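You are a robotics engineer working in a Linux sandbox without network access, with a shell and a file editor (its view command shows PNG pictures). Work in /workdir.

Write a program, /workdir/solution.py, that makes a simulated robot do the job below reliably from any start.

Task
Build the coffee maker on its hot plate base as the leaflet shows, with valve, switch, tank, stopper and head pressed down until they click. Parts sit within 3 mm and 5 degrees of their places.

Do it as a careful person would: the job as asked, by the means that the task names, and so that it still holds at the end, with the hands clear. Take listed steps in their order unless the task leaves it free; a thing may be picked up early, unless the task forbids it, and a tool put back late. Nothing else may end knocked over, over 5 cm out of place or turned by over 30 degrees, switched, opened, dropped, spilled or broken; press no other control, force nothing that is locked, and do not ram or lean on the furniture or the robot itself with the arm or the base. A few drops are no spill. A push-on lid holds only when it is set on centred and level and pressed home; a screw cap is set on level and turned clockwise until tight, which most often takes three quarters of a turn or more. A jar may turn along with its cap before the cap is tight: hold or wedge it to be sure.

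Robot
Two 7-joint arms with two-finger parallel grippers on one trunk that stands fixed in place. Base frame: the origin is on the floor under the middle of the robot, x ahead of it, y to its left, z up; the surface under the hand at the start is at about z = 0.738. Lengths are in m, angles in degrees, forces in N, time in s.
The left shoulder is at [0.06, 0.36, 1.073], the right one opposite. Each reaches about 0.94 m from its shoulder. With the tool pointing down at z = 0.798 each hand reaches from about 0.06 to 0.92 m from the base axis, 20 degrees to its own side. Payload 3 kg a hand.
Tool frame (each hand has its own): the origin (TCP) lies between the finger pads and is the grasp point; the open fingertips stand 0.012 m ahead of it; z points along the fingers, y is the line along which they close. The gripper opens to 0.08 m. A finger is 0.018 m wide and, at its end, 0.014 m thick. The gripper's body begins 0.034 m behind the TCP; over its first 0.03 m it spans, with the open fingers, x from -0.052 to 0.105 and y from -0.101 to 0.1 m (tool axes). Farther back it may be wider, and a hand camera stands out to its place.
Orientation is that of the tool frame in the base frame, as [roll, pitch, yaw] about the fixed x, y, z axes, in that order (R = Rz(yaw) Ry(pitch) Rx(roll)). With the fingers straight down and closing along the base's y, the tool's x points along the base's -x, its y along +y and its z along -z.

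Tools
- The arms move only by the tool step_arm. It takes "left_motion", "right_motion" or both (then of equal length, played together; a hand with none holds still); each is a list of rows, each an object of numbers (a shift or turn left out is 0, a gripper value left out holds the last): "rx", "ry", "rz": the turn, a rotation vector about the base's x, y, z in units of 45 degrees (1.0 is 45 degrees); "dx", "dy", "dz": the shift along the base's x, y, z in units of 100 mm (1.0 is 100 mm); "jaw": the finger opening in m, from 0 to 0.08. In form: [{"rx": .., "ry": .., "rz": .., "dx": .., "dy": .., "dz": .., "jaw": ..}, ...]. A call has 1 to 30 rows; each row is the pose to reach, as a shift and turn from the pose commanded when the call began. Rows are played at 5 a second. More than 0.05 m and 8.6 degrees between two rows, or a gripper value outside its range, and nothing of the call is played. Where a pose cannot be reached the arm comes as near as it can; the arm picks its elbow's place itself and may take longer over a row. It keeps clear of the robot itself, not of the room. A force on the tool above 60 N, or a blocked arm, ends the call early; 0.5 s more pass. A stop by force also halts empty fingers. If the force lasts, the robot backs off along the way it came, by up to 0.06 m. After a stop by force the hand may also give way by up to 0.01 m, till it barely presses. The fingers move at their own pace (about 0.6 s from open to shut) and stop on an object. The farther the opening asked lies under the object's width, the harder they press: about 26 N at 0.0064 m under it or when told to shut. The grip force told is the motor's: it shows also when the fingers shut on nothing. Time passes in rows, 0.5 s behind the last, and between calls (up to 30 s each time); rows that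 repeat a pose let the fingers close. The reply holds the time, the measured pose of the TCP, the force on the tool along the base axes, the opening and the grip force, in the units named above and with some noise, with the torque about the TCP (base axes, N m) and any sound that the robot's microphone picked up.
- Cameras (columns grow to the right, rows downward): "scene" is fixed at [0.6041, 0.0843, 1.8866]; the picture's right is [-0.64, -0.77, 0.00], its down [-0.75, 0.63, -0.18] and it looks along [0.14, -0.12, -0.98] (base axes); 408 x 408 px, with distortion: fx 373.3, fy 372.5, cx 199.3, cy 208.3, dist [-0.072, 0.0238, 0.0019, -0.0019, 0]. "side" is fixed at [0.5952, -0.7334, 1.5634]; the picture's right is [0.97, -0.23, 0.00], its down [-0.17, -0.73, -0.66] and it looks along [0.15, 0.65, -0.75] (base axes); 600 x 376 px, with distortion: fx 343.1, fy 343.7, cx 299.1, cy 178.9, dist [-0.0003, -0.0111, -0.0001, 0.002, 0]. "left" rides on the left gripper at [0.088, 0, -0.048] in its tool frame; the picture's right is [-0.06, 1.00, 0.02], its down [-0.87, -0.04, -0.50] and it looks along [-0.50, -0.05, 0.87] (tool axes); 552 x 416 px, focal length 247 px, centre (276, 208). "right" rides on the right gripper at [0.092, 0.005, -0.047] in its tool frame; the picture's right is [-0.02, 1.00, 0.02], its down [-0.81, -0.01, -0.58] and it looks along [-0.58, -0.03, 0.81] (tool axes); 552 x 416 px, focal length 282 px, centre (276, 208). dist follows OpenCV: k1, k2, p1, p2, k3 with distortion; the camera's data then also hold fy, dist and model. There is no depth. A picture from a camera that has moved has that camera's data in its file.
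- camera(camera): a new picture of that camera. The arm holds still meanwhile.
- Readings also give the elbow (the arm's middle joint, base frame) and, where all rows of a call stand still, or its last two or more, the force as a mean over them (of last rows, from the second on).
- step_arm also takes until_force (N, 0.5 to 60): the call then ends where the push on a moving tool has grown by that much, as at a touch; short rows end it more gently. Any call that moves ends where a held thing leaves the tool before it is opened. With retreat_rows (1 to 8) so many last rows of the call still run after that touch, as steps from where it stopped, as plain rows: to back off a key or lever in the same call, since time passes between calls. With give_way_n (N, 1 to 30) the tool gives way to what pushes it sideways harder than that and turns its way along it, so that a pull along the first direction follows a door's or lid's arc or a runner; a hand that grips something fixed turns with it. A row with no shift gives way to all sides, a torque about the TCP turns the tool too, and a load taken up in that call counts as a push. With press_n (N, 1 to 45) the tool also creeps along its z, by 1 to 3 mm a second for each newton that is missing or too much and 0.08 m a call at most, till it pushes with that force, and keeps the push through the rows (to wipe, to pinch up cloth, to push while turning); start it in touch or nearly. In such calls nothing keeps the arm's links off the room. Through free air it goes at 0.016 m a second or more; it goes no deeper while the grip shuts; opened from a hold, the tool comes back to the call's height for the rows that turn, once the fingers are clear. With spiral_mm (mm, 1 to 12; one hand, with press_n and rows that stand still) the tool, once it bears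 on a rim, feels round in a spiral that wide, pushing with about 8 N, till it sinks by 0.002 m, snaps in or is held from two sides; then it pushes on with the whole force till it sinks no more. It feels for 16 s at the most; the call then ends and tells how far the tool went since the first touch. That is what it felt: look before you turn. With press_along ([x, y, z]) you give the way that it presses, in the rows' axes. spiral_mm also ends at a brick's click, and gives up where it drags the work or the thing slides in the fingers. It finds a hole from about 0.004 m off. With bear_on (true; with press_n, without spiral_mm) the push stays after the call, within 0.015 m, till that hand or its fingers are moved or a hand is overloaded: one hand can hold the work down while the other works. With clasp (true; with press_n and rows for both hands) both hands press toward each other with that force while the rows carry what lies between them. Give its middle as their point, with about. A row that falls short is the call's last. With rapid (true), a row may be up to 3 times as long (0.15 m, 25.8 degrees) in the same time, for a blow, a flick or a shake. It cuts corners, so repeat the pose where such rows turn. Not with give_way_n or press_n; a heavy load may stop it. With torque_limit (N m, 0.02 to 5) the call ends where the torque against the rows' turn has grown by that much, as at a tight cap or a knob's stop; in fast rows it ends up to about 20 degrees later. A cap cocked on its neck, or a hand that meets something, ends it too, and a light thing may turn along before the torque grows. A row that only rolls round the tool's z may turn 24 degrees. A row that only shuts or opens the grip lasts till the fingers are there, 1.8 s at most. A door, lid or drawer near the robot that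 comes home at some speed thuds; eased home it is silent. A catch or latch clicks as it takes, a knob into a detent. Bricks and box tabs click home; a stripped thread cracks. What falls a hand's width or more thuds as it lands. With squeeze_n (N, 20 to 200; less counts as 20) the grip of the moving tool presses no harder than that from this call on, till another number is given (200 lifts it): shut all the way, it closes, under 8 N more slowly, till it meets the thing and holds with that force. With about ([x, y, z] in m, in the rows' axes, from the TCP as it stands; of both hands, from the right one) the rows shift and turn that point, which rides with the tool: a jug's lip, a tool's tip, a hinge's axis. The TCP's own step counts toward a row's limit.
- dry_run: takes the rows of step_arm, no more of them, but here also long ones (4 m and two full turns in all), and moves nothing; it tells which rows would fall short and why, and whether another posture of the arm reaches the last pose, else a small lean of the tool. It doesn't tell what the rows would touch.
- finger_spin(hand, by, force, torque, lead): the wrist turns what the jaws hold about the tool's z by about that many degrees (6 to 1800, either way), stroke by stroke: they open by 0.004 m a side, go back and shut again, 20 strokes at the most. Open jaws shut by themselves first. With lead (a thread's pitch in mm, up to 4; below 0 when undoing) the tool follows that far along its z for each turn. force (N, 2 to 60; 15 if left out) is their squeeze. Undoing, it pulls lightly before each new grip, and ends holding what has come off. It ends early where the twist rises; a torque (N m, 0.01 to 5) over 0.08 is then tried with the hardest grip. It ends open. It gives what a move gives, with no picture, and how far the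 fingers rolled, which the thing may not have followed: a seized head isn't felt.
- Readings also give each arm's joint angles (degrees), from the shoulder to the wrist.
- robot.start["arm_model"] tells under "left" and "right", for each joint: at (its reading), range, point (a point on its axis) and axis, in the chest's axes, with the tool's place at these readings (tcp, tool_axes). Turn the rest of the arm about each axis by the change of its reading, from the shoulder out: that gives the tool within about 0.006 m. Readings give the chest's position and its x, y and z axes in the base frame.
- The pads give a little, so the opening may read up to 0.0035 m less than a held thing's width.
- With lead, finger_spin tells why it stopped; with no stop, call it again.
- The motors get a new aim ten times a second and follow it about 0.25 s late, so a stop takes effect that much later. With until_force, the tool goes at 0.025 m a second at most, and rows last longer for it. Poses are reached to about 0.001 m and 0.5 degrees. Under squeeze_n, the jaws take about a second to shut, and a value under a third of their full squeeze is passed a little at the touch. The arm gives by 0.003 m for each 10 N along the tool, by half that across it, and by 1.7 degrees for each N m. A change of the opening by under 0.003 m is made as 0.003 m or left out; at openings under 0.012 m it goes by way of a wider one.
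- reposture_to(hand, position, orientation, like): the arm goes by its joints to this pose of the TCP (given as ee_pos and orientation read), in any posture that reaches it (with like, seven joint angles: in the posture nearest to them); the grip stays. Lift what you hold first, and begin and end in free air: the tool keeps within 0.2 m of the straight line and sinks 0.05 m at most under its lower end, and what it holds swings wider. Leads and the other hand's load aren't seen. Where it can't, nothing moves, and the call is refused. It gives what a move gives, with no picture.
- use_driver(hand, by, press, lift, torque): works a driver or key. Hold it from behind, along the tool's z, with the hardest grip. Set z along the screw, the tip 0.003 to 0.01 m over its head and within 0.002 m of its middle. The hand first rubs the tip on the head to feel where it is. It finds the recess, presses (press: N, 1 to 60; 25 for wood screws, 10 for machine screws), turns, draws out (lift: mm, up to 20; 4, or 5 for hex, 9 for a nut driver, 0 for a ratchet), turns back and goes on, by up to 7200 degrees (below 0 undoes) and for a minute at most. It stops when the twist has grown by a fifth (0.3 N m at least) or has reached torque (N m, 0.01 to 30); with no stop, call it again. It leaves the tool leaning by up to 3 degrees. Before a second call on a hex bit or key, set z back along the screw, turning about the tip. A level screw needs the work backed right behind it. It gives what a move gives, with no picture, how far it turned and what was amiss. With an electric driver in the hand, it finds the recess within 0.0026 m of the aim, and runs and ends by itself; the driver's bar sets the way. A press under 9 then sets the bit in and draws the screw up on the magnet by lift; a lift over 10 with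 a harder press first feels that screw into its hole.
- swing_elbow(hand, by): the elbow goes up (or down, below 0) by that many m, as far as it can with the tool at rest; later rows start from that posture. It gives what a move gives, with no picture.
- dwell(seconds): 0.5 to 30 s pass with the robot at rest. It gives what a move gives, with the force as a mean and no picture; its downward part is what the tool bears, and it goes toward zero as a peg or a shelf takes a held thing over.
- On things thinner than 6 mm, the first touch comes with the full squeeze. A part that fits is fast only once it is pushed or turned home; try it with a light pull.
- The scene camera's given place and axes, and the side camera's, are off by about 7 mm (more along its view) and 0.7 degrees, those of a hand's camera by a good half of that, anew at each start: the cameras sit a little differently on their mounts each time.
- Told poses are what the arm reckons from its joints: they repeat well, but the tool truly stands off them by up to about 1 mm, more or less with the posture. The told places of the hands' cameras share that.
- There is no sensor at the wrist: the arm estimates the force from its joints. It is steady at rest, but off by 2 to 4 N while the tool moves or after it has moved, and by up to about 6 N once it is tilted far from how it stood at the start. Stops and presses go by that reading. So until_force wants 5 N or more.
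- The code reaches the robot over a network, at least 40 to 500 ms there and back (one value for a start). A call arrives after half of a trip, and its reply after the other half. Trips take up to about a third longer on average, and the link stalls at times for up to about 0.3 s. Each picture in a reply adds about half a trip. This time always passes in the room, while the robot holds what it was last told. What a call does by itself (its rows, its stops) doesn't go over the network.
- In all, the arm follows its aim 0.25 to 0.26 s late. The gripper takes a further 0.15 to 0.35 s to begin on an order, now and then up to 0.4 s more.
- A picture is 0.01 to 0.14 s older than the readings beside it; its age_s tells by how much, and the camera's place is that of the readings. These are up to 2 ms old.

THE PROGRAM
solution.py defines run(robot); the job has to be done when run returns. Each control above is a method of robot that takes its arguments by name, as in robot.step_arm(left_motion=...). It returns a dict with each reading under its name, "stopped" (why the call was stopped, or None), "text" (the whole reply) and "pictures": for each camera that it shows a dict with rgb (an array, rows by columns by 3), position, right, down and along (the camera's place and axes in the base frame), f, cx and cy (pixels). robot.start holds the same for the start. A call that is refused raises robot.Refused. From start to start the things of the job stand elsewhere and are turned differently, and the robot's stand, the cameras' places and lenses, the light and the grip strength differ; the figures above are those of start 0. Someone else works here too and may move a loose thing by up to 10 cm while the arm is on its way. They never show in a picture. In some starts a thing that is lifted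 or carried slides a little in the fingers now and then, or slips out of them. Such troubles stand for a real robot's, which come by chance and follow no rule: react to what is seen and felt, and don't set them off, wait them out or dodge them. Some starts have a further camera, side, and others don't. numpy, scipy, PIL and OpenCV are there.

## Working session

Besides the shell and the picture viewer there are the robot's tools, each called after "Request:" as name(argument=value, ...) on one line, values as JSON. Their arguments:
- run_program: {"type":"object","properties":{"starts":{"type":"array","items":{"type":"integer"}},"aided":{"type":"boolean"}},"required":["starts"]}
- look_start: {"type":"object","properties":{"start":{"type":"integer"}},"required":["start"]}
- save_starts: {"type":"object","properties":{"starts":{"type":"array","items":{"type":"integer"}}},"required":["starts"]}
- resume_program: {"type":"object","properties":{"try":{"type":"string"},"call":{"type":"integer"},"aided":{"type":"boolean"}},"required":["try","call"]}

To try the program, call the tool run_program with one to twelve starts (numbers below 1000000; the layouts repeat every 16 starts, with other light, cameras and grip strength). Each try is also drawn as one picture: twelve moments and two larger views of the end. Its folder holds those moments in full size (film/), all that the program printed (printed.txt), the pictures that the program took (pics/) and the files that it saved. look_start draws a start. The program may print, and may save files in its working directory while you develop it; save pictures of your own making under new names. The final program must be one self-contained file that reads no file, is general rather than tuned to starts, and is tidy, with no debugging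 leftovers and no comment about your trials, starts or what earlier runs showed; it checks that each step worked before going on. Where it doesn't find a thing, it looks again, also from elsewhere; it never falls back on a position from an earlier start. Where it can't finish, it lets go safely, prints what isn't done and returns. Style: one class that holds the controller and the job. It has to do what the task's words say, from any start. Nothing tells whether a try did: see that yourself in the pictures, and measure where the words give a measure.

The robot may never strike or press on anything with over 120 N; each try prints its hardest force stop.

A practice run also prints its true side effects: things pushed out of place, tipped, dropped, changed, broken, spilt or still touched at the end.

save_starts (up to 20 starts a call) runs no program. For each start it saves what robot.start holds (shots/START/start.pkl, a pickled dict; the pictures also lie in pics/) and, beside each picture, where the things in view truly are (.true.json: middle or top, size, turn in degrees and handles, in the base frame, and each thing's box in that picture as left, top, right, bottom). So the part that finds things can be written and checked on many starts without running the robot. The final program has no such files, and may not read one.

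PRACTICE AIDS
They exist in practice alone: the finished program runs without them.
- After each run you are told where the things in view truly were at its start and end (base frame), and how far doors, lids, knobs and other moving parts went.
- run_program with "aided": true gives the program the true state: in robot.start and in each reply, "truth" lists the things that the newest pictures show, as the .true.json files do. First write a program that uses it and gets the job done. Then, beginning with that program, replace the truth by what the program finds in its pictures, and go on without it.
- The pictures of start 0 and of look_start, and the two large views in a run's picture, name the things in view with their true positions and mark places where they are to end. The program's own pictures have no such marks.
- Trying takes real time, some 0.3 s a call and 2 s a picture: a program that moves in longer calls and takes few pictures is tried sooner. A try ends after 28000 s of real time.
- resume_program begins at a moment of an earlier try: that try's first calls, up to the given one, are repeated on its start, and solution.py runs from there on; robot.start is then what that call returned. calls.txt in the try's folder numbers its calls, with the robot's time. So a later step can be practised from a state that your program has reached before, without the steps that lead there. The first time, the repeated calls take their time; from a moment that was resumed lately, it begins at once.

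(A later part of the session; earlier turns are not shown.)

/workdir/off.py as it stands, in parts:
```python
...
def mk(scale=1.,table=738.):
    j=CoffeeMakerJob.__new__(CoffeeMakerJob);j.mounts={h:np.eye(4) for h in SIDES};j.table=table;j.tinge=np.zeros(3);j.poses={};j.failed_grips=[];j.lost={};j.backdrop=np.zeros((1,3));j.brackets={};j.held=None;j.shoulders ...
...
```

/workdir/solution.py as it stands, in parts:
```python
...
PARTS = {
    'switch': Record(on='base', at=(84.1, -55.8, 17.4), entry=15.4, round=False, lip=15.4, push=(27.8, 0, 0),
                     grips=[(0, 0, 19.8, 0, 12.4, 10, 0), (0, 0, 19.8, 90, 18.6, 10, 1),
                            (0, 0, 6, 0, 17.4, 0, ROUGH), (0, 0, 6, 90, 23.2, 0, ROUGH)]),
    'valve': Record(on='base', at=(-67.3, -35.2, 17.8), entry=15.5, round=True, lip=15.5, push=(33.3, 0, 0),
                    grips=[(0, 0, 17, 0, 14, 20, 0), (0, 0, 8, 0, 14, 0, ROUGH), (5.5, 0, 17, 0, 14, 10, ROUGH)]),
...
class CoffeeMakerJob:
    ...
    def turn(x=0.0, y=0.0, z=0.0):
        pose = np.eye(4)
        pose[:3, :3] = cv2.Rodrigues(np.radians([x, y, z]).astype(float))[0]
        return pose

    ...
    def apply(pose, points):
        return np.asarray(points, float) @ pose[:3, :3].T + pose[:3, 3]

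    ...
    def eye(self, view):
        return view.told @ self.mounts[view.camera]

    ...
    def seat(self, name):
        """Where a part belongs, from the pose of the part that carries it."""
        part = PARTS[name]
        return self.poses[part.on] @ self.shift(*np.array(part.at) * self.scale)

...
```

```bash
cd /workdir && cat src/a2_consts.py; cat t50.py; cat dev/x3.py; cat build.py
```

```text
# The parts in the leaflet's order.  Each sits on another one, at a place in that one's frame, and is
# guided over the last `entry` mm of its way down; the last `lip` mm are a close fit.
# A grip is (x, y, lowest height of the fingers, turn of the closing line from the part's y, width,
# greatest lean of the hand, cost); a ROUGH one serves only to shift the part on the table.
# A part that clicks has a `push`: (height, turn, opening) for the fingertips to press on it.
ROUGH = 50
RIM = [(np.cos(a), np.sin(a), np.degrees(a) - 90) for a in np.radians([45, 70, 95, 120, 145, 215, 240, 265, 290, 315])]
PARTS = {
    'switch': Record(on='base', at=(84.1, -55.8, 17.4), entry=15.4, round=False, lip=15.4, push=(27.8, 0, 0),
                     grips=[(0, 0, 19.8, 0, 12.4, 10, 0), (0, 0, 19.8, 90, 18.6, 10, 1),
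                            (0, 0, 6, 0, 17.4, 0, ROUGH), (0, 0, 6, 90, 23.2, 0, ROUGH)]),
    'valve': Record(on='base', at=(-67.3, -35.2, 17.8), entry=15.5, round=True, lip=15.5, push=(33.3, 0, 0),
                    grips=[(0, 0, 17, 0, 14, 20, 0), (0, 0, 8, 0, 14, 0, ROUGH), (5.5, 0, 17, 0, 14, 10, ROUGH)]),
    'tube': Record(on='base', at=(-67.3, 0, 17.7), entry=15.5, round=True, lip=15.5, push=None,
                   grips=[(0, 0, 165, 0, 9.6, 60, 0), (0, 0, 120, 0, 9.6, 0, 0)]
                   + [(0, 0, z, 0, 9.6, 0, ROUGH) for z in (4, 35, 80, 197)]),
    'tank': Record(on='base', at=(-67.3, 0, 33.1), entry=186, round=False, lip=6.8, push=(155.8, 90, 52),
                   grips=[(0, y, z, 90, 64.2, 40, abs(y) / 30 + (z - 132) / 8)
                          for y in (0, -30, 30, -38, 38) for z in (132, 140)]
                   + [(0, y, 134, 0, 2.3, 40, ROUGH) for y in (-59.3, 59.3)]),
    'jug': Record(on='base', at=(39.3, 0, 36.2), entry=4, round=False, lip=0, push=None,
                  grips=[(52, 0, 71, 0, 15.8, 40, 0), (77, 0, 42, 0, 17.8, 60, ROUGH)]
                  + [(35.7 * x, 35.7 * y, 80.5, a, 4.7, 35, 4) for x, y, a in RIM]),
    'stopper': Record(on='jug', at=(0, 0, 85.6), entry=7.2, round=True, lip=7, push=(22.5, 0, 0),
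                      grips=[(0, 0, 11.6, 0, 22, 30, 0)]),
    'head': Record(on='tank', at=(66.1, 0, 147.9), entry=8, round=False, lip=8, push=(46.3, 0, 0),
                   grips=[(-23.3, 0, 12.5, 90, 6.5, 40, 0), (-23.3, 0, 20, 90, 6.5, 40, 2)]
                   + [(x, y, 24, 90, 2.2, 45, ROUGH) for x in (-98, 98) for y in (-25, 0, 25)]
                   + [(0, y, 24, 0, 2.2, 40, ROUGH) for y in (-61.4, 61.4)]),
    'cone': Record(on='head', at=(40.5, 0, -30.6), entry=42, round=True, lip=0, push=None,
                   grips=[(0, 43.5, 46.3, 0, 3.1, 40, 0)]),
    'mesh': Record(on='head', at=(40.5, 0, -26.7), entry=53, round=False, lip=0, push=None,
                   grips=[(0, 0, 37, 0, 7.6, 40, 0)]
                   + [(38.7 * x, 38.7 * y, 38, a, 3.6, 40, ROUGH) for x, y, a in RIM if abs(y) > 0.8]),
    'arm': Record(on='head', at=(-10.4, 0, 27.7), entry=10.2, round=False, lip=0, push=None,
                  grips=[(-32, 0, 1.5, 0, 13, 30, 0), (8, 0, 1.5, 0, 13, 40, ROUGH)]),
    'cover': Record(on='head', at=(0, 0, 40.1), entry=6.3, round=False, lip=6.3, push=None,
                    grips=[(0, 0, 10.5, 0, 13, 30, 0)]),
}
LOOSE_FIT = 'jug', 'stopper', 'cone', 'mesh', 'arm'
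TWOFOLD = 'switch', 'mesh', 'cover'  # these look the same after half a turn
ON_TUBE = {'tank': 0, 'arm': -56}  # where along its x a part goes over the tube
SOCKET_TO_SADDLE = 44
# Some parts are dabbed down till they slip in: how far apart the points are, and how deep that is.
DABS = {'valve': (1.0, 3), 'tank': (2.2, 4), 'arm': (1.8, 4)}
SEARCH_ORDER = ['cover', 'tank', 'stopper', 'cone', 'mesh', 'tube', 'valve', 'switch', 'arm', 'head', 'jug']

# Where the right hand goes to look over the bench: x, y, z, twist and lean.  The left one mirrors it.
SURVEY = [(680, -220, 1050, -70, 0), (600, -340, 1080, 0, 15), (620, -80, 1030, 0, 10),
          (700, -140, 1030, 90, 0), (700, -60, 1030, 175, -20), (760, -340, 1060, 175, -25)]

TABLE, UNKNOWN = 0, 1
OPPONENT = np.array([[0.3, 0.45, 0.25], [1.0, -1.0, 0.0], [-0.6, -0.6, 1.2]])
PALETTE = np.array(list(COLOURS.values())) @ OPPONENT.T
BLOOM = 0.22  # pixels by which a bright area spreads over a dark one
VIEW_DOUBT = [0.6, 0.25, 0.25]  # by how much the hand's height and tilt may be off in a view
# How far a part may be off in the fingers, along and about the tool's axes.
FIRM, SLID, SWUNG = (0.4, 0.3, 0.4, 0.3, 0.4, 0.3), (3, 0.3, 5, 0.3, 0.4, 0.3), (2, 0.3, 4, 1.5, 5, 1.5)
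PICTURE_SPOTS = (0, 0), (-0.4, 0), (0.4, 0), (0, -0.35)  # where in a picture a thing is well seen
TABLE_HEIGHT = 738.0  # roughly, till it is measured
CELL = 3.0  # of the grid on which things are searched for
BENCH = (500, 1020), (-620, 740)
BACK_OF_BENCH = (760, 1200), (-700, 780)
BASE_TOP = 32.8
STAND_FLOOR = 2.8  # how high over the table a part stands in its stand
FOUND, SURE = 0.45, 0.55  # shares of a thing's edges that have to be seen
FAINT = 0.02  # a place that shows less of a thing's colour does not hold it
CHAMFER = 2.5  # a part that is this deep in a close fit has found it
ENGAGED = 0.65  # and it stays there once no more than this share of the fit is left
LYING = 12  # a part that is tilted more has fallen over
ASKEW = 14  # a part that has swung more in the fingers is taken anew
LEVEL = 0.02  # the fingers never point higher than this
TRIES = 10
SOFT_GRIP, FULL_GRIP = 20, 200  # N; the jaws close softly while they square a part up
GENTLE_PUSH, FULL_PUSH = 28, 50  # N
CATCHES = {'switch': 4, 'valve': 7}  # these slide a long way, and need the full push only so near their seats
SIDES = {'left': 1, 'right': -1}
DOWN = np.diag([-1.0, 1.0, -1.0, 1.0])
UP = np.array([0.0, 0.0, 1.0])
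TIP = 11.3  # from the TCP to the fingertips
BLADE = 10.5, 15.5  # half the extent of the shut fingertips along the tool's x and y
PUSH_LEANS = (0, 0), (0, -15), (0, 15), (0, -30), (-15, 0), (15, 0)
PAD_EDGES = [((8.05, 9.94, -3.4), (8.05, 9.94, 6.6)), ((-7.4, 8.56, -4.95), (6.6, 8.56, -4.95)),
             ((-8.95, 1.5, -4.93), (-8.95, 6.5, -4.93)), ((8.05, 7, 10.85), (8.05, 0.5, 10.85))]
UPPER_ARM, FOREARM, FOREARM_BEND, WRIST_OFFSET, HAND_LENGTH = 326.6, 392.7, 12.1, 88.0, 207.0
REST_JOINTS = [0, -20, 0, 135, 0, 65, 0]


class CoffeeMakerJob:
    """Finds the parts, plans and makes the moves, and checks each step of the leaflet."""

    def __init__(self, robot):
        self.robot = robot
        self.reply = robot.start
        chest = np.asarray(robot.start['chest position'])
        self.shoulders = {hand: 1000 * (chest + robot.start['arm_model'][hand]['point'][0]) for hand in SIDES}
        self.mounts = {hand: np.eye(4) for hand in SIDES}
        self.aims = {hand: self.tool(hand) for hand in SIDES}
        self.brackets = {}
        self.table = TABLE_HEIGHT
        self.tinge = np.zeros(3)
        self.poses = {}
        self.backdrop = np.zeros((1, 3))
        self.built = ['base']
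        self.lost = {}
        self.sought = []
        self.failed_grips = []
        self.room = None
        self.held = None
        self.clicked = False
        self.set_scale(1.0)

from off import *
def setup(run,s):
    d=f'runs/{run}_start{s}';cams=[int(l.split()[0]) for l in open(d+'/calls.txt') if l.strip().endswith('camera')]
    F=[f for f in sorted(glob.glob(d+'/pics/*.png')) if '/000_' not in f];T=tl.truth(s)
    j=mk(tscale(T),T[LONG['base']]['foot_top_z'][0]*1000);vs=fileviews(j,F,s);j.calibrate(vs[:12],[],(24,24,12,6,3));j.poses=tposes(j,T)
    j.calibrate(vs[:16],['base']+[n for n in PARTS if n!='tube'],(8,6,4,3,2));return j,dict(zip(cams,vs))
if __name__=='__main__':
    j,V=setup('061',227);B=j.poses['base'];j.poses={}
    for c,v in list(V.items())[16:]:
        f=j.fit({'base':B},[v],(6,6,0,0,0,2),spans=(20,12,7,4,2.5))
        if f.score>.45 and f.count>150: print(c,'%.1f,%.1f'%tuple(f.pose[:2,3]),end=' | ');B=f.pose
    L=[l.split() for l in open('runs/061_start227/calls.txt')];t=[float(l[1]) for l in L]
    print();print(' '.join(('[%s]'%l[0] if l[3]=='camera' else '%.1f'%(b-a)) for l,a,b in list(zip(L[1:],t,t[1:]))[40:]))
import sys
_print=print
class X(Logged):
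    def note(s,*a): s.log('>',s.n,*a)
    def fit(s,g,views,slack,*a,**k):
        f=super().fit(g,views,slack,*a,**k);who=sys._getframe(1).f_code.co_name;n=next(iter(g))
        if who!='search' and (who!='check_loose' or f.count>25 and f.score<.5):
            fr=a[0] if a else k.get('frame',g[n]);s.log('   ',who,n,'%.2f'%f.score,f.count,s.six(inv(fr)@f.pose@inv(g[n])@fr))
        return f
    def search(s,n,*a,**k):
        f=super().search(n,*a,**k);s.log('    search',n,'%.2f'%f.score,f.count,s.six(f.pose) if f.count else '');return f
    def survey(s):
        if s.resumed: return
        super().survey()
        if s.truth: s.note('survey scale %.3f/%.3f table %.1f/%.0f'%(s.scale,s.truth[LONG['base']]['size'][0]/.211,s.table,s.truth[LONG['base']]['foot_top_z'][0]*1000))
    def where(s,tag):
        if s.held: s.log('   ',tag,s.six(inv(s.seat(s.held.name))@s.carried()),'true',s.rel(s.held.name))
    def rel(s,n):
        if LONG[n] not in s.truth: return ''
        b=s.true_pose('base');t=s.truth[LONG[n]];k=s.poses;s.poses={'base':b}
        for m in PARTS: s.poses[m]=s.seat(m)
        p=s.poses[n];s.poses=k
        return f1(np.r_[s.apply(inv(p),np.array(t['centre'])*1000)-s.models[n].centre,t['tilt'],0 if PARTS[n].round else (t['yaw']-s.yaw(b)+180)%360-180])
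    def pick(s,p):
        n,spot=p.name,p.spot
        s.note('pick',n,p.hand,'%.0f'%p.cost,s.six(p.pick.pose@DOWN),'' if spot is None else 'to '+s.six(spot));super().pick(p)
    def push_aside(s,p):
        s.note('shove',p.name,p.hand,s.six(p.spot));return super().push_aside(p)
    def find_again(s,n):
        try: super().find_again(n)
        finally:
            if LONG[n] in s.truth: t=s.truth[LONG[n]];s.note('true',n,f1(np.array(t['centre'])*1000),t['tilt'],'seen',f1(s.apply(s.poses[n],s.models[n].centre)) if n in s.poses else '',round(s.tilt(s.poses[n])) if n in s.poses else '')
    def sight_machine(s,views,*a):
        super().sight_machine(views,*a)
        if len(s.built)<4: f=CoffeeMakerJob.fit(s,{'base':s.poses['base']},views,(1.5,1.5,3,0,0,1));s.log('    zfree',views[0].camera,'%.2f'%f.score,s.six(inv(s.poses['base'])@f.pose))
    def nudge(s,n):
        s.note('nudge',n);return super().nudge(n)
    def descend(s,t):
        s.where('over');h=super().descend(t);s.where('down');return h
    def review(s,h,n):
        super().review(h,n);s.note('review',n,s.six(inv(s.seat(n))@s.poses[n]),'true',s.rel(n),s.clicked)
    def advance(s,n):
        try: return super().advance(n)
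        except Exception as e: s.note('TROUBLE',n,str(e)[:200]);raise
    def persist(s,step,n):
        if LAST in s.built and n not in s.built: return False
        if step.__name__=='install' and n in s.built: s.built.remove(n);return True
        return super().persist(step,n)
    def centre(s,n,*a):
        try: return super().centre(n,*a)
        except Exception as e: s.note('TROUBLE',n,str(e)[:200]);raise
def run(robot):
    s=X(robot)
    try: s.run()
    except Exception: traceback.print_exc(file=s.out);print('CRASH')
    if s.truth:
        s.call('camera',camera='scene');s.note('END',*[n+s.rel(n) for n in s.built[1:]],'cpu %.0f'%(time.process_time()-s.t0))
    s.dump();s.out.flush()
import sys,glob
parts=['src/a_shapes.py','src/a2_consts.py']+sorted(glob.glob('src/[b-h]_*.py'))
s=''.join(open(f).read() for f in parts).rstrip('\n')+'\n'
import os,pickle,base64,zlib
if os.environ.get('RES'):
    r,n=os.environ['RES'].split(':');S=pickle.load(open(f'runs/{r}/states.pkl','rb'))
    s+='\nRESUME=%r,%r\n'%(int(n),base64.b64encode(zlib.compress(pickle.dumps({**S[int(n)],'backdrop':pickle.dumps(S['backdrop'].astype('f4').round())}))))
if len(sys.argv)>1: s+='\nLAST=%r;DROP=%r\n'%(os.environ.get('LAST'),{a.split(':')[0]:int(a.split(':')[1]) for a in os.environ.get('DROP','').split(',') if a})+'\n\n'+''.join(open(f).read()+'\n' for f in ['dev/log.py']+sys.argv[1:])
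else: s+='\n\ndef run(robot):\n    CoffeeMakerJob(robot).run()\n'
open('solution.py','w').write(s);compile(s,'solution.py','exec');print(len(s.splitlines()),'lines')
```

```bash
cd /workdir && python3 build.py && awk 'length>120' solution.py; md5sum solution.py; python3 -m pyflakes solution.py 2>/dev/null
```

```text
1838 lines
34fe238f0ec3d79a3f6db6e3f49d7704  solution.py
```

Request:
run_program(starts=[234,235,236,237,238,239])

```text
start 234: the program ran to its end; ended at 773 s after 385 calls; force stops 0; side effects: none; picture: runs/067_start234/film.png
truly, at the start (base frame, m): hot plate base middle [0.651, 0.054, 0.755], turned -90.0 degrees; riser tube middle [0.857, 0.046, 0.839], turned -89.0 degrees; steel jug middle [0.776, -0.159, 0.782], turned -79.0 degrees; filter cone middle [0.761, -0.333, 0.764], turned -75.0 degrees; mesh filter middle [0.619, -0.365, 0.762], turned -122.0 degrees; spray arm middle [0.578, -0.161, 0.743], turned -96.0 degrees; top cover middle [0.638, 0.444, 0.748], turned -92.0 degrees; inlet valve middle [0.599, 0.231, 0.755], turned -89.0 degrees; rocker switch middle [0.625, -0.11, 0.749], turned -105.0 degrees; water tank middle [0.746, 0.216, 0.813], turned -84.0 degrees; jug stopper middle [0.672, -0.2, 0.747], turned -72.0 degrees; brew head middle [0.806, 0.463, 0.759], turned -90.0 degrees
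truly, at the end (base frame, m): hot plate base middle [0.651, 0.054, 0.755], turned -89.0 degrees; riser tube middle [0.65, 0.121, 0.854], turned -150.0 degrees; steel jug middle [0.651, -0.006, 0.818], turned -89.0 degrees; filter cone middle [0.651, 0.015, 0.914], turned -45.0 degrees; mesh filter middle [0.651, 0.014, 0.916], turned -89.0 degrees; spray arm middle [0.65, 0.066, 0.952], turned -89.0 degrees; top cover middle [0.651, 0.055, 0.969], turned -89.0 degrees; inlet valve middle [0.615, 0.12, 0.77], turned -73.0 degrees; rocker switch middle [0.596, -0.031, 0.767], turned -89.0 degrees; water tank middle [0.65, 0.121, 0.847], turned -89.0 degrees; jug stopper middle [0.651, 0.014, 0.868], turned 19.0 degrees; brew head middle [0.651, 0.055, 0.94], turned -89.0 degrees
The coffee maker is built.

start 235: the program ran to its end; ended at 709 s after 387 calls; force stops 0; side effects: none; picture: runs/067_start235/film.png
truly, at the start (base frame, m): hot plate base middle [0.742, 0.035, 0.762], turned -80.0 degrees; riser tube middle [0.871, 0.014, 0.847], turned -92.0 degrees; steel jug middle [0.808, -0.172, 0.789], turned -113.0 degrees; filter cone middle [0.588, -0.397, 0.771], turned -115.0 degrees; mesh filter middle [0.771, -0.354, 0.769], turned -109.0 degrees; spray arm middle [0.588, -0.121, 0.75], turned -89.0 degrees; top cover middle [0.664, 0.398, 0.755], turned -86.0 degrees; inlet valve middle [0.623, 0.213, 0.762], turned -92.0 degrees; rocker switch middle [0.717, -0.11, 0.756], turned -79.0 degrees; water tank middle [0.734, 0.223, 0.821], turned -106.0 degrees; jug stopper middle [0.677, -0.192, 0.753], turned -78.0 degrees; brew head middle [0.888, 0.368, 0.766], turned -73.0 degrees
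truly, at the end (base frame, m): hot plate base middle [0.742, 0.035, 0.762], turned -80.0 degrees; riser tube middle [0.73, 0.102, 0.862], turned -172.0 degrees; steel jug middle [0.752, -0.025, 0.826], turned -80.0 degrees; filter cone middle [0.748, -0.004, 0.924], turned 151.0 degrees; mesh filter middle [0.748, -0.004, 0.926], turned -80.0 degrees; spray arm middle [0.74, 0.046, 0.962], turned -80.0 degrees; top cover middle [0.741, 0.036, 0.98], turned -80.0 degrees; inlet valve middle [0.694, 0.096, 0.779], turned -37.0 degrees; rocker switch middle [0.701, -0.059, 0.774], turned -80.0 degrees; water tank middle [0.73, 0.102, 0.855], turned -80.0 degrees; jug stopper middle [0.748, -0.005, 0.877], turned -99.0 degrees; brew head middle [0.741, 0.036, 0.95], turned -80.0 degrees
The coffee maker is built.

start 236: the program ran to its end; ended at 816 s after 435 calls; force stops 0; side effects: none; picture: runs/067_start236/film.png
truly, at the start (base frame, m): hot plate base middle [0.748, 0.018, 0.752], turned -102.0 degrees; riser tube middle [0.88, 0.041, 0.838], turned -89.0 degrees; steel jug middle [0.811, -0.203, 0.779], turned -94.0 degrees; filter cone middle [0.783, -0.335, 0.761], turned -95.0 degrees; mesh filter middle [0.644, -0.38, 0.759], turned -66.0 degrees; spray arm middle [0.594, -0.217, 0.74], turned -83.0 degrees; top cover middle [0.722, 0.46, 0.745], turned -87.0 degrees; inlet valve middle [0.624, 0.228, 0.752], turned -89.0 degrees; rocker switch middle [0.605, 0.009, 0.746], turned -89.0 degrees; water tank middle [0.81, 0.179, 0.812], turned -96.0 degrees; jug stopper middle [0.667, -0.251, 0.744], turned -82.0 degrees; brew head middle [0.908, 0.381, 0.756], turned -97.0 degrees; leaflet middle [1.004, -0.256, 0.859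], turned -96.0 degrees
truly, at the end (base frame, m): hot plate base middle [0.746, 0.019, 0.752], turned -102.0 degrees; riser tube middle [0.761, 0.086, 0.853], turned -58.0 degrees; steel jug middle [0.733, -0.039, 0.816], turned -102.0 degrees; filter cone middle [0.738, -0.02, 0.915], turned -46.0 degrees; mesh filter middle [0.737, -0.021, 0.917], turned -102.0 degrees; top cover middle [0.746, 0.02, 0.971], turned -102.0 degrees; rocker switch middle [0.673, -0.053, 0.764], turned -102.0 degrees; water tank middle [0.761, 0.086, 0.846], turned -102.0 degrees; jug stopper middle [0.738, -0.019, 0.867], turned 26.0 degrees; brew head middle [0.747, 0.02, 0.941], turned -102.0 degrees
The coffee maker is built.

start 237: the program ran to its end; ended at 801 s after 409 calls; force stops 1, the hardest at 60 N; side effects: none; picture: runs/067_start237/film.png
truly, at the start (base frame, m): hot plate base middle [0.698, 0.102, 0.756], turned -103.0 degrees; riser tube middle [0.849, 0.106, 0.838], turned -84.0 degrees; steel jug middle [0.821, -0.3, 0.782], turned -9.0 degrees; filter cone middle [0.767, -0.114, 0.764], turned -70.0 degrees; mesh filter middle [0.632, -0.321, 0.762], turned -108.0 degrees; spray arm middle [0.59, -0.127, 0.744], turned -85.0 degrees; top cover middle [0.599, 0.434, 0.749], turned -81.0 degrees; inlet valve middle [0.576, 0.269, 0.756], turned -84.0 degrees; rocker switch middle [0.643, -0.086, 0.75], turned -87.0 degrees; water tank middle [0.752, 0.26, 0.813], turned -98.0 degrees; jug stopper middle [0.663, -0.153, 0.748], turned -72.0 degrees; brew head middle [0.768, 0.478, 0.759], turned -76.0 degrees; leaflet middle [1.0, -0.258, 0.878], turned -84.0 degrees
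truly, at the end (base frame, m): hot plate base middle [0.697, 0.103, 0.756], turned -103.0 degrees; riser tube middle [0.712, 0.167, 0.852], turned -37.0 degrees; steel jug middle [0.685, 0.046, 0.817], turned -103.0 degrees; filter cone middle [0.689, 0.066, 0.911], turned -126.0 degrees; mesh filter middle [0.689, 0.066, 0.913], turned -103.0 degrees; spray arm middle [0.699, 0.114, 0.948], turned -103.0 degrees; top cover middle [0.698, 0.104, 0.965], turned -103.0 degrees; inlet valve middle [0.679, 0.175, 0.77], turned 50.0 degrees; rocker switch middle [0.626, 0.035, 0.768], turned -103.0 degrees; water tank middle [0.712, 0.167, 0.845], turned -103.0 degrees; jug stopper middle [0.689, 0.065, 0.866], turned -10.0 degrees; brew head middle [0.698, 0.104, 0.936], turned -103.0 degrees
The coffee maker is built.

start 238: the program ran to its end; ended at 906 s after 464 calls; force stops 0; side effects: none; picture: runs/067_start238/film.png
truly, at the start (base frame, m): hot plate base middle [0.658, 0.182, 0.753], turned -74.0 degrees; riser tube middle [0.842, 0.238, 0.837], turned -77.0 degrees; steel jug middle [0.841, 0.008, 0.779], turned -52.0 degrees; filter cone middle [0.827, -0.153, 0.761], turned -63.0 degrees; mesh filter middle [0.687, -0.197, 0.759], turned -97.0 degrees; spray arm middle [0.645, -0.037, 0.74], turned -101.0 degrees; top cover middle [0.546, 0.558, 0.746], turned -94.0 degrees; inlet valve middle [0.551, 0.364, 0.752], turned -77.0 degrees; rocker switch middle [0.722, 0.054, 0.747], turned -118.0 degrees; water tank middle [0.685, 0.371, 0.811], turned -76.0 degrees; jug stopper middle [0.712, -0.047, 0.744], turned -92.0 degrees; brew head middle [0.799, 0.522, 0.756], turned -77.0 degrees
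truly, at the end (base frame, m): hot plate base middle [0.658, 0.182, 0.753], turned -73.0 degrees; riser tube middle [0.639, 0.247, 0.852], turned -152.0 degrees; steel jug middle [0.676, 0.124, 0.816], turned -74.0 degrees; filter cone middle [0.671, 0.145, 0.913], turned -92.0 degrees; mesh filter middle [0.67, 0.144, 0.915], turned -73.0 degrees; spray arm middle [0.655, 0.192, 0.951], turned -73.0 degrees; top cover middle [0.658, 0.183, 0.969], turned -73.0 degrees; inlet valve middle [0.605, 0.237, 0.767], turned -61.0 degrees; rocker switch middle [0.629, 0.084, 0.765], turned -73.0 degrees; water tank middle [0.639, 0.247, 0.845], turned -73.0 degrees; jug stopper middle [0.671, 0.143, 0.867], turned 14.0 degrees; brew head middle [0.658, 0.183, 0.939], turned -73.0 degrees
arm: the arm is not where it was
The coffee maker is built.

start 239: the program ran to its end; ended at 703 s after 387 calls; force stops 0; side effects: none; picture: runs/067_start239/film.png
truly, at the start (base frame, m): hot plate base middle [0.738, -0.037, 0.76], turned -68.0 degrees; riser tube middle [0.892, -0.026, 0.841], turned -94.0 degrees; steel jug middle [0.787, -0.232, 0.785], turned -93.0 degrees; filter cone middle [0.734, -0.427, 0.768], turned -88.0 degrees; mesh filter middle [0.602, -0.372, 0.766], turned -102.0 degrees; spray arm middle [0.607, -0.218, 0.748], turned -104.0 degrees; top cover middle [0.73, 0.404, 0.753], turned -90.0 degrees; inlet valve middle [0.65, 0.18, 0.759], turned -94.0 degrees; rocker switch middle [0.619, -0.12, 0.754], turned -77.0 degrees; water tank middle [0.806, 0.146, 0.816], turned -122.0 degrees; jug stopper middle [0.689, -0.276, 0.751], turned -116.0 degrees; brew head middle [0.917, 0.325, 0.763], turned -94.0 degrees
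truly, at the end (base frame, m): hot plate base middle [0.738, -0.038, 0.76], turned -68.0 degrees; riser tube middle [0.714, 0.023, 0.855], turned -10.0 degrees; steel jug middle [0.759, -0.092, 0.82], turned -68.0 degrees; filter cone middle [0.753, -0.073, 0.913], turned -36.0 degrees; mesh filter middle [0.752, -0.073, 0.915], turned -68.0 degrees; spray arm middle [0.734, -0.027, 0.95], turned -67.0 degrees; top cover middle [0.737, -0.036, 0.967], turned -68.0 degrees; inlet valve middle [0.682, 0.01, 0.773], turned -88.0 degrees; rocker switch middle [0.718, -0.133, 0.771], turned -68.0 degrees; water tank middle [0.714, 0.023, 0.848], turned -68.0 degrees; jug stopper middle [0.752, -0.074, 0.869], turned -34.0 degrees; brew head middle [0.738, -0.036, 0.938], turned -68.0 degrees
The coffee maker is built.
```

```bash
cd /workdir && cat >> ends.txt <<'E'
234: 651 54 755 -89;650 121 854;651 -6 818 -89;651 15 914;651 14 916 -89;650 66 952 -89;651 55 969 -89;615 120 770;596 -31 767 -89;650 121 847 -89;651 14 868;651 55 940 -89
235: 742 35 762 -80;730 102 862;752 -25 826 -80;748 -4 924;748 -4 926 -80;740 46 962 -80;741 36 980 -80;694 96 779;701 -59 774 -80;730 102 855 -80;748 -5 877;741 36 950 -80
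236: 746 19 752 -102;761 86 853;733 -39 816 -102;738 -20 915;737 -21 917 -102;nan nan nan;746 20 971 -102;nan nan nan;673 -53 764 -102;761 86 846 -102;738 -19 867;747 20 941 -102
237: 697 103 756 -103;712 167 852;685 46 817 -103;689 66 911;689 66 913 -103;699 114 948 -103;698 104 965 -103;679 175 770;626 35 768 -103;712 167 845 -103;689 65 866;698 104 936 -103
238: 658 182 753 -73;639 247 852;676 124 816 -74;671 145 913;670 144 915 -73;655 192 951 -73;658 183 969 -73;605 237 767;629 84 765 -73;639 247 845 -73;671 143 867;658 183 939 -73
239: 738 -38 760 -68;714 23 855;759 -92 820 -68;753 -73 913;752 -73 915 -68;734 -27 950 -67;737 -36 967 -68;682 10 773;718 -133 771 -68;714 23 848 -68;752 -74 869;738 -36 938 -68
E
export OMP_NUM_THREADS=1; python3 chk.py 234 235 236 237 238 239; cat chk.py
```

```text
234 size 1.002 worst jug 1.2 valve 1.2 stopper 1.0 | height 0.6 | turn 0
235 size 1.019 worst valve 2.4 stopper 1.2 cone 1.1 | height 2.3 | turn 0
236 size 1.024 worst stopper 1.7 jug 1.4 tank 1.2 | height 0.9 | turn 0
237 size 0.976 worst jug 1.2 stopper 1.0 switch 1.0 | height 0.8 | turn 0
238 size 1.009 worst stopper 1.8 cone 1.7 arm 1.4 | height 0.6 | turn 1
239 size 0.966 worst head 1.1 jug 1.1 cover 1.1 | height 1.0 | turn 1
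# chk.py [starts] : offsets of the reported true end places (ends.txt, mm) from the seats on the base
from off import *
from scipy.optimize import least_squares
N='base tube jug cone mesh arm cover valve switch tank stopper head'.split();j=mk()
j.poses={'base':np.eye(4)}
for m in PARTS: j.poses[m]=j.seat(m)
C=np.array([j.apply(j.poses[n],j.models[n].centre) for n in N]);C-=C[0]
for l in open('ends.txt'):
    s,r=l.split(':')
    if sys.argv[1:] and s not in sys.argv[1:]: continue
    R=[[float(x) for x in p.split()] for p in r.split(';')];P=np.array([p[:3] for p in R]);yaw=R[0][3]
    loc=j.apply(j.turn(z=-yaw),P-P[0]);k=np.nansum(loc*C)/np.nansum(C*C+0*loc);e=np.nan_to_num(loc-k*C);d=np.linalg.norm(e,axis=1)
    turn=max(abs((p[3]-yaw+180)%360-180) if n not in TWOFOLD else abs((p[3]-yaw+90)%180-90) for n,p in zip(N,R) if len(p)>3)
    print(s,'size %.3f'%k,'worst',*['%s %.1f'%(N[i],d[i]) for i in np.argsort(-d)[:3]],'| height %.1f'%abs(e[:,2]).max(),'| turn %.0f'%turn)
```

Request:
run_program(starts=[240,241,242,243,244,245])

```text
start 240: the program ran to its end; ended at 911 s after 450 calls; force stops 0; side effects: none; picture: runs/068_start240/film.png
truly, at the start (base frame, m): hot plate base middle [0.697, -0.018, 0.758], turned -119.0 degrees; riser tube middle [0.888, -0.022, 0.838], turned -94.0 degrees; steel jug middle [0.799, -0.245, 0.783], turned -102.0 degrees; filter cone middle [0.679, -0.442, 0.766], turned -107.0 degrees; mesh filter middle [0.793, -0.401, 0.764], turned -62.0 degrees; spray arm middle [0.595, -0.197, 0.746], turned -93.0 degrees; top cover middle [0.684, 0.353, 0.751], turned -107.0 degrees; inlet valve middle [0.646, 0.185, 0.757], turned -94.0 degrees; rocker switch middle [0.741, -0.187, 0.752], turned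 -115.0 degrees; water tank middle [0.813, 0.187, 0.813], turned -71.0 degrees; jug stopper middle [0.67, -0.276, 0.749], turned -114.0 degrees; brew head middle [0.862, 0.367, 0.761], turned -83.0 degrees
truly, at the end (base frame, m): hot plate base middle [0.698, -0.018, 0.758], turned -118.0 degrees; riser tube middle [0.729, 0.039, 0.852], turned -17.0 degrees; steel jug middle [0.67, -0.068, 0.818], turned -118.0 degrees; filter cone middle [0.679, -0.05, 0.91], turned -106.0 degrees; mesh filter middle [0.68, -0.05, 0.912], turned -118.0 degrees; spray arm middle [0.703, -0.007, 0.946], turned -119.0 degrees; top cover middle [0.698, -0.016, 0.963], turned -119.0 degrees; rocker switch middle [0.612, -0.063, 0.769], turned -118.0 degrees; water tank middle [0.728, 0.039, 0.845], turned -118.0 degrees; jug stopper middle [0.679, -0.051, 0.866], turned -112.0 degrees; brew head middle [0.698, -0.016, 0.935], turned -119.0 degrees
The coffee maker is built.

start 241: the program ran to its end; ended at 907 s after 492 calls; force stops 0; side effects: none; picture: runs/068_start241/film.png
truly, at the start (base frame, m): hot plate base middle [0.701, 0.149, 0.76], turned -69.0 degrees; riser tube middle [0.877, 0.175, 0.842], turned -82.0 degrees; steel jug middle [0.801, -0.027, 0.786], turned -68.0 degrees; filter cone middle [0.817, -0.235, 0.768], turned -110.0 degrees; mesh filter middle [0.697, -0.259, 0.766], turned -92.0 degrees; spray arm middle [0.624, -0.059, 0.748], turned -78.0 degrees; top cover middle [0.618, 0.512, 0.753], turned -56.0 degrees; inlet valve middle [0.597, 0.327, 0.759], turned -82.0 degrees; rocker switch middle [0.696, -0.015, 0.754], turned -73.0 degrees; water tank middle [0.756, 0.354, 0.817], turned -77.0 degrees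; jug stopper middle [0.717, -0.13, 0.752], turned -88.0 degrees; brew head middle [0.828, 0.538, 0.763], turned -90.0 degrees
truly, at the end (base frame, m): hot plate base middle [0.701, 0.15, 0.76], turned -69.0 degrees; riser tube middle [0.678, 0.211, 0.856], turned -136.0 degrees; steel jug middle [0.722, 0.095, 0.821], turned -69.0 degrees; filter cone middle [0.714, 0.113, 0.916], turned -44.0 degrees; mesh filter middle [0.715, 0.113, 0.918], turned -69.0 degrees; spray arm middle [0.697, 0.16, 0.953], turned -70.0 degrees; top cover middle [0.701, 0.151, 0.97], turned -69.0 degrees; rocker switch middle [0.679, 0.053, 0.772], turned -69.0 degrees; water tank middle [0.678, 0.212, 0.85], turned -69.0 degrees; jug stopper middle [0.715, 0.113, 0.871], turned -19.0 degrees; brew head middle [0.701, 0.151, 0.941], turned -69.0 degrees
stopper: stopped in row 13 (right hand): the held thing left the tool; the commanded pose is now the measured one
stopper: the stopper slipped out
The coffee maker is built.

start 242: the program ran to its end; ended at 816 s after 412 calls; force stops 0; side effects: none; picture: runs/068_start242/film.png
truly, at the start (base frame, m): hot plate base middle [0.697, 0.011, 0.752], turned -54.0 degrees; riser tube middle [0.884, -0.007, 0.832], turned -92.0 degrees; steel jug middle [0.891, -0.137, 0.777], turned -79.0 degrees; filter cone middle [0.843, -0.333, 0.76], turned -124.0 degrees; mesh filter middle [0.688, -0.413, 0.758], turned -117.0 degrees; spray arm middle [0.599, -0.225, 0.74], turned -98.0 degrees; top cover middle [0.665, 0.365, 0.746], turned -96.0 degrees; inlet valve middle [0.635, 0.19, 0.752], turned -92.0 degrees; rocker switch middle [0.787, -0.193, 0.747], turned -109.0 degrees; water tank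 middle [0.81, 0.18, 0.808], turned -85.0 degrees; jug stopper middle [0.699, -0.283, 0.744], turned -83.0 degrees; brew head middle [0.826, 0.363, 0.755], turned -91.0 degrees
truly, at the end (base frame, m): hot plate base middle [0.697, 0.011, 0.752], turned -54.0 degrees; riser tube middle [0.659, 0.063, 0.846], turned 6.0 degrees; steel jug middle [0.73, -0.035, 0.812], turned -54.0 degrees; filter cone middle [0.719, -0.018, 0.904], turned -134.0 degrees; mesh filter middle [0.719, -0.019, 0.906], turned -54.0 degrees; spray arm middle [0.691, 0.019, 0.939], turned -54.0 degrees; top cover middle [0.696, 0.012, 0.957], turned -53.0 degrees; inlet valve middle [0.632, 0.043, 0.766], turned -56.0 degrees; rocker switch middle [0.701, -0.085, 0.764], turned -54.0 degrees; water tank middle [0.659, 0.063, 0.839], turned -54.0 degrees; jug stopper middle [0.718, -0.02, 0.86], turned -47.0 degrees; brew head middle [0.696, 0.012, 0.928], turned -54.0 degrees
The coffee maker is built.

start 243: the program ran to its end; ended at 1105 s after 559 calls; force stops 0; side effects: none; picture: runs/068_start243/film.png
truly, at the start (base frame, m): hot plate base middle [0.691, -0.07, 0.757], turned -103.0 degrees; riser tube middle [0.87, -0.08, 0.838], turned -97.0 degrees; steel jug middle [0.743, -0.285, 0.783], turned -98.0 degrees; filter cone middle [0.763, -0.432, 0.765], turned -103.0 degrees; mesh filter middle [0.605, -0.449, 0.763], turned -113.0 degrees; spray arm middle [0.556, -0.296, 0.745], turned -95.0 degrees; top cover middle [0.703, 0.303, 0.751], turned -107.0 degrees; inlet valve middle [0.64, 0.139, 0.757], turned -97.0 degrees; rocker switch middle [0.681, -0.232, 0.752], turned -130.0 degrees; water tank middle [0.795, 0.138, 0.813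], turned -111.0 degrees; jug stopper middle [0.655, -0.312, 0.749], turned -117.0 degrees; brew head middle [0.932, 0.293, 0.76], turned -59.0 degrees; leaflet middle [0.972, -0.368, 0.88], turned -108.0 degrees
truly, at the end (base frame, m): hot plate base middle [0.69, -0.07, 0.757], turned -103.0 degrees; riser tube middle [0.705, -0.007, 0.852], turned -125.0 degrees; steel jug middle [0.678, -0.126, 0.817], turned -103.0 degrees; filter cone middle [0.682, -0.106, 0.91], turned -85.0 degrees; mesh filter middle [0.682, -0.107, 0.912], turned -103.0 degrees; spray arm middle [0.693, -0.059, 0.946], turned -103.0 degrees; top cover middle [0.691, -0.069, 0.963], turned -103.0 degrees; inlet valve middle [0.672, 0.001, 0.771], turned -110.0 degrees; rocker switch middle [0.62, -0.137, 0.769], turned -103.0 degrees; water tank middle [0.705, -0.007, 0.845], turned -103.0 degrees; jug stopper middle [0.682, -0.107, 0.865], turned 5.0 degrees; brew head middle [0.691, -0.069, 0.934], turned -103.0 degrees
head: the head slipped out
mesh: stopped in row 6 (right hand): the held thing left the tool; the commanded pose is now the measured one
mesh: the mesh slipped out
mesh: the mesh slipped out
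mesh: the fingers met something
mesh: the fingers met something
The coffee maker is built.

start 244: the program ran to its end; ended at 917 s after 456 calls; force stops 0; side effects: none; picture: runs/068_start244/film.png
truly, at the start (base frame, m): hot plate base middle [0.728, 0.038, 0.768], turned -78.0 degrees; riser tube middle [0.895, 0.034, 0.847], turned -91.0 degrees; steel jug middle [0.791, -0.192, 0.793], turned -88.0 degrees; filter cone middle [0.777, -0.382, 0.776], turned -71.0 degrees; mesh filter middle [0.613, -0.316, 0.774], turned -79.0 degrees; spray arm middle [0.61, -0.121, 0.756], turned -92.0 degrees; top cover middle [0.731, 0.392, 0.761], turned -94.0 degrees; inlet valve middle [0.642, 0.227, 0.767], turned -91.0 degrees; rocker switch middle [0.728, -0.136, 0.762], turned -53.0 degrees; water tank middle [0.805, 0.243, 0.823], turned -63.0 degrees; jug stopper middle [0.691, -0.219, 0.76], turned -88.0 degrees; brew head middle [0.91, 0.407, 0.771], turned -104.0 degrees
truly, at the end (base frame, m): hot plate base middle [0.728, 0.038, 0.768], turned -78.0 degrees; steel jug middle [0.739, -0.017, 0.827], turned -79.0 degrees; filter cone middle [0.735, 0.002, 0.919], turned -29.0 degrees; mesh filter middle [0.735, 0.002, 0.921], turned -78.0 degrees; spray arm middle [0.725, 0.049, 0.955], turned -78.0 degrees; top cover middle [0.727, 0.039, 0.972], turned -78.0 degrees; rocker switch middle [0.693, -0.052, 0.779], turned -78.0 degrees; water tank middle [0.715, 0.101, 0.855], turned -78.0 degrees; jug stopper middle [0.735, 0.001, 0.875], turned -151.0 degrees; brew head middle [0.727, 0.039, 0.943], turned -78.0 degrees
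The coffee maker is built.

start 245: the program ran to its end; ended at 797 s after 449 calls; force stops 0; side effects: none; picture: runs/068_start245/film.png
truly, at the start (base frame, m): hot plate base middle [0.71, 0.087, 0.754], turned -105.0 degrees; riser tube middle [0.862, 0.109, 0.838], turned -85.0 degrees; steel jug middle [0.857, -0.061, 0.78], turned -90.0 degrees; filter cone middle [0.825, -0.278, 0.762], turned -62.0 degrees; mesh filter middle [0.702, -0.329, 0.76], turned -111.0 degrees; spray arm middle [0.602, -0.144, 0.741], turned -88.0 degrees; top cover middle [0.603, 0.486, 0.747], turned -69.0 degrees; inlet valve middle [0.59, 0.274, 0.753], turned -85.0 degrees; rocker switch middle [0.684, -0.048, 0.748], turned -48.0 degrees; water tank middle [0.771, 0.312, 0.812], turned -98.0 degrees; jug stopper middle [0.73, -0.154, 0.745], turned -95.0 degrees; brew head middle [0.82, 0.477, 0.757], turned -84.0 degrees
truly, at the end (base frame, m): hot plate base middle [0.71, 0.086, 0.754], turned -104.0 degrees; riser tube middle [0.726, 0.152, 0.852], turned -42.0 degrees; steel jug middle [0.696, 0.029, 0.816], turned -104.0 degrees; filter cone middle [0.701, 0.048, 0.913], turned -45.0 degrees; mesh filter middle [0.701, 0.049, 0.915], turned -103.0 degrees; spray arm middle [0.713, 0.098, 0.951], turned -103.0 degrees; top cover middle [0.71, 0.088, 0.969], turned -104.0 degrees; rocker switch middle [0.636, 0.017, 0.765], turned -104.0 degrees; water tank middle [0.726, 0.152, 0.845], turned -104.0 degrees; jug stopper middle [0.701, 0.048, 0.867], turned -18.0 degrees; brew head middle [0.71, 0.088, 0.939], turned -104.0 degrees
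tank: stopped in row 9 (left hand): the held thing left the tool; the commanded pose is now the measured one
tank: the tank slipped out
The coffee maker is built.
```

```bash
cd /workdir && cat >> ends.txt <<'E'
240: 698 -18 758 -118;729 39 852;670 -68 818 -118;679 -50 910;680 -50 912 -118;703 -7 946 -119;698 -16 963 -119;nan nan nan;612 -63 769 -118;728 39 845 -118;679 -51 866;698 -16 935 -119
241: 701 150 760 -69;678 211 856;722 95 821 -69;714 113 916;715 113 918 -69;697 160 953 -70;701 151 970 -69;nan nan nan;679 53 772 -69;678 212 850 -69;715 113 871;701 151 941 -69
242: 697 11 752 -54;659 63 846;730 -35 812 -54;719 -18 904;719 -19 906 -54;691 19 939 -54;696 12 957 -53;632 43 766;701 -85 764 -54;659 63 839 -54;718 -20 860;696 12 928 -54
243: 690 -70 757 -103;705 -7 852;678 -126 817 -103;682 -106 910;682 -107 912 -103;693 -59 946 -103;691 -69 963 -103;672 1 771;620 -137 769 -103;705 -7 845 -103;682 -107 865;691 -69 934 -103
244: 728 38 768 -78;nan nan nan;739 -17 827 -79;735 2 919;735 2 921 -78;725 49 955 -78;727 39 972 -78;nan nan nan;693 -52 779 -78;715 101 855 -78;735 1 875;727 39 943 -78
245: 710 86 754 -104;726 152 852;696 29 816 -104;701 48 913;701 49 915 -103;713 98 951 -103;710 88 969 -104;nan nan nan;636 17 765 -104;726 152 845 -104;701 48 867;710 88 939 -104
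E
export OMP_NUM_THREADS=1; python3 chk.py 240 241 242 243 244 245; cp solution.py good_34fe238f.py; cp -r src src_bak9
cat > t52.py <<'E'
from off import *
N='base tube jug cone mesh arm cover valve switch tank stopper head'.split();j=mk()
j.poses={'base':np.eye(4)}
for m in PARTS: j.poses[m]=j.seat(m)
C=np.array([j.apply(j.poses[n],j.models[n].centre) for n in N]);C-=C[0]
for l in open('ends.txt'):
    s,r=l.split(':')
    R=[[float(x) for x in p.split()] for p in r.split(';')];P=np.array([p[:3] for p in R]);yaw=R[0][3]
    loc=j.apply(j.turn(z=-yaw),P-P[0]);k=np.nansum(loc*C)/np.nansum(C*C+0*loc);e=loc-k*C
    print(s,'%.3f'%k,' '.join('%s %+.1f'%(n[:2],e[N.index(n),2]) for n in ('valve','switch','tank','stopper','head','tube')))
E
python3 t52.py
```

```text
240 size 0.958 worst cone 1.8 switch 1.4 stopper 1.4 | height 0.5 | turn 1
241 size 0.983 worst cone 1.3 tube 1.2 tank 1.0 | height 0.7 | turn 1
242 size 0.956 worst cone 1.4 arm 1.4 stopper 1.2 | height 1.1 | turn 1
243 size 0.962 worst switch 1.1 stopper 1.1 cone 1.0 | height 1.0 | turn 0
244 size 0.952 worst stopper 1.1 mesh 1.0 cone 1.0 | height 0.7 | turn 1
245 size 1.002 worst mesh 1.3 switch 1.1 cover 1.0 | height 0.7 | turn 1
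200 1.014 va +0.4 sw +0.4 ta +0.6 st -0.8 he +0.2 tu +0.3
201 0.969 va -1.0 sw -0.1 ta +0.7 st -0.6 he +0.5 tu -0.3
202 1.002 va +0.5 sw +0.5 ta +0.7 st -0.4 he +0.4 tu +0.5
203 1.019 va +1.3 sw +0.3 ta +0.1 st -0.4 he +0.2 tu -0.2
204 1.025 va +0.2 sw +0.3 ta +0.6 st -1.0 he +0.2 tu +0.2
205 0.976 va -0.1 sw +0.8 ta +0.0 st -0.5 he +0.1 tu -0.0
206 1.009 va -0.6 sw +0.4 ta +0.0 st -0.2 he +0.1 tu -0.2
207 0.966 va +0.0 sw -0.1 ta -0.0 st -0.3 he +0.1 tu +0.0
208 0.958 va +nan sw +0.0 ta -0.3 st -0.4 he +0.6 tu -0.2
210 0.955 va +0.2 sw +1.1 ta -0.1 st -0.1 he +0.0 tu +0.1
211 0.962 va +0.1 sw +1.0 ta +0.3 st -0.9 he -0.2 tu +0.4
212 0.951 va -0.7 sw +0.1 ta +0.3 st -0.7 he -0.2 tu -0.5
213 1.002 va -0.5 sw -0.5 ta -0.3 st -0.4 he +0.4 tu -0.6
214 0.992 va +0.7 sw +0.6 ta +0.6 st -0.3 he +0.2 tu +0.4
215 0.983 va -0.2 sw +0.7 ta +0.4 st -0.3 he -0.2 tu +0.3
216 1.014 va +0.3 sw +0.4 ta +0.6 st -0.8 he +0.2 tu +0.3
217 0.971 va -0.0 sw -0.1 ta +0.5 st -0.9 he +0.1 tu -0.5
219 1.019 va +0.3 sw +0.3 ta +0.1 st -0.3 he +0.3 tu -0.2
220 1.025 va +0.2 sw +0.3 ta +0.6 st -1.0 he +0.2 tu +0.2
221 0.977 va -0.1 sw +0.8 ta -0.0 st -0.6 he +0.0 tu -0.1
222 1.009 va -0.6 sw +0.4 ta +0.0 st -0.2 he +0.1 tu -0.2
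223 0.966 va -1.0 sw -0.1 ta -0.1 st -0.4 he +0.0 tu -0.0
224 0.959 va +nan sw +0.0 ta -0.4 st -0.6 he +0.3 tu -0.3
225 0.982 va -0.2 sw +0.8 ta +0.5 st -0.2 he +0.1 tu -0.6
226 0.955 va +0.2 sw +1.1 ta -0.0 st -0.1 he +0.1 tu +0.1
227 0.962 va +0.1 sw +1.0 ta +0.3 st -0.9 he -0.3 tu +0.4
228 0.950 va +0.3 sw +0.1 ta +0.4 st -0.6 he -0.1 tu -0.5
229 1.002 va -0.5 sw -0.5 ta -0.3 st -0.4 he +0.4 tu -0.5
230 0.992 va +0.7 sw +0.6 ta +0.6 st -0.3 he +0.2 tu +0.4
231 0.984 va -0.2 sw +0.7 ta +0.3 st -0.4 he -0.4 tu +0.2
232 1.015 va +0.3 sw +0.4 ta +0.5 st -0.8 he +0.1 tu +0.2
233 0.969 va -0.0 sw -0.1 ta +0.6 st -0.7 he +0.4 tu -0.3
234 1.002 va +0.5 sw +0.5 ta +0.6 st -0.5 he +0.3 tu +0.4
235 1.019 va +2.3 sw +0.3 ta +0.1 st -0.4 he +0.2 tu -0.2
236 1.024 va +nan sw +0.3 ta +0.7 st -0.9 he +0.4 tu +0.3
237 0.976 va -0.1 sw +0.8 ta -0.0 st -0.5 he +0.1 tu -0.0
238 1.009 va -0.6 sw +0.4 ta +0.0 st -0.2 he +0.1 tu -0.2
239 0.966 va -1.0 sw -0.1 ta -0.1 st -0.4 he -0.0 tu -0.0
240 0.958 va +nan sw +0.0 ta -0.3 st -0.5 he +0.5 tu -0.2
241 0.983 va +nan sw +0.7 ta +0.4 st -0.2 he -0.0 tu -0.6
242 0.956 va +0.2 sw +1.1 ta -0.1 st -0.2 he -0.1 tu +0.0
243 0.962 va +0.1 sw +1.0 ta +0.3 st -0.9 he -0.3 tu +0.4
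244 0.952 va +nan sw +0.1 ta +0.3 st -0.7 he -0.3 tu +nan
245 1.002 va +nan sw -0.5 ta -0.3 st -0.4 he +0.4 tu -0.6
```

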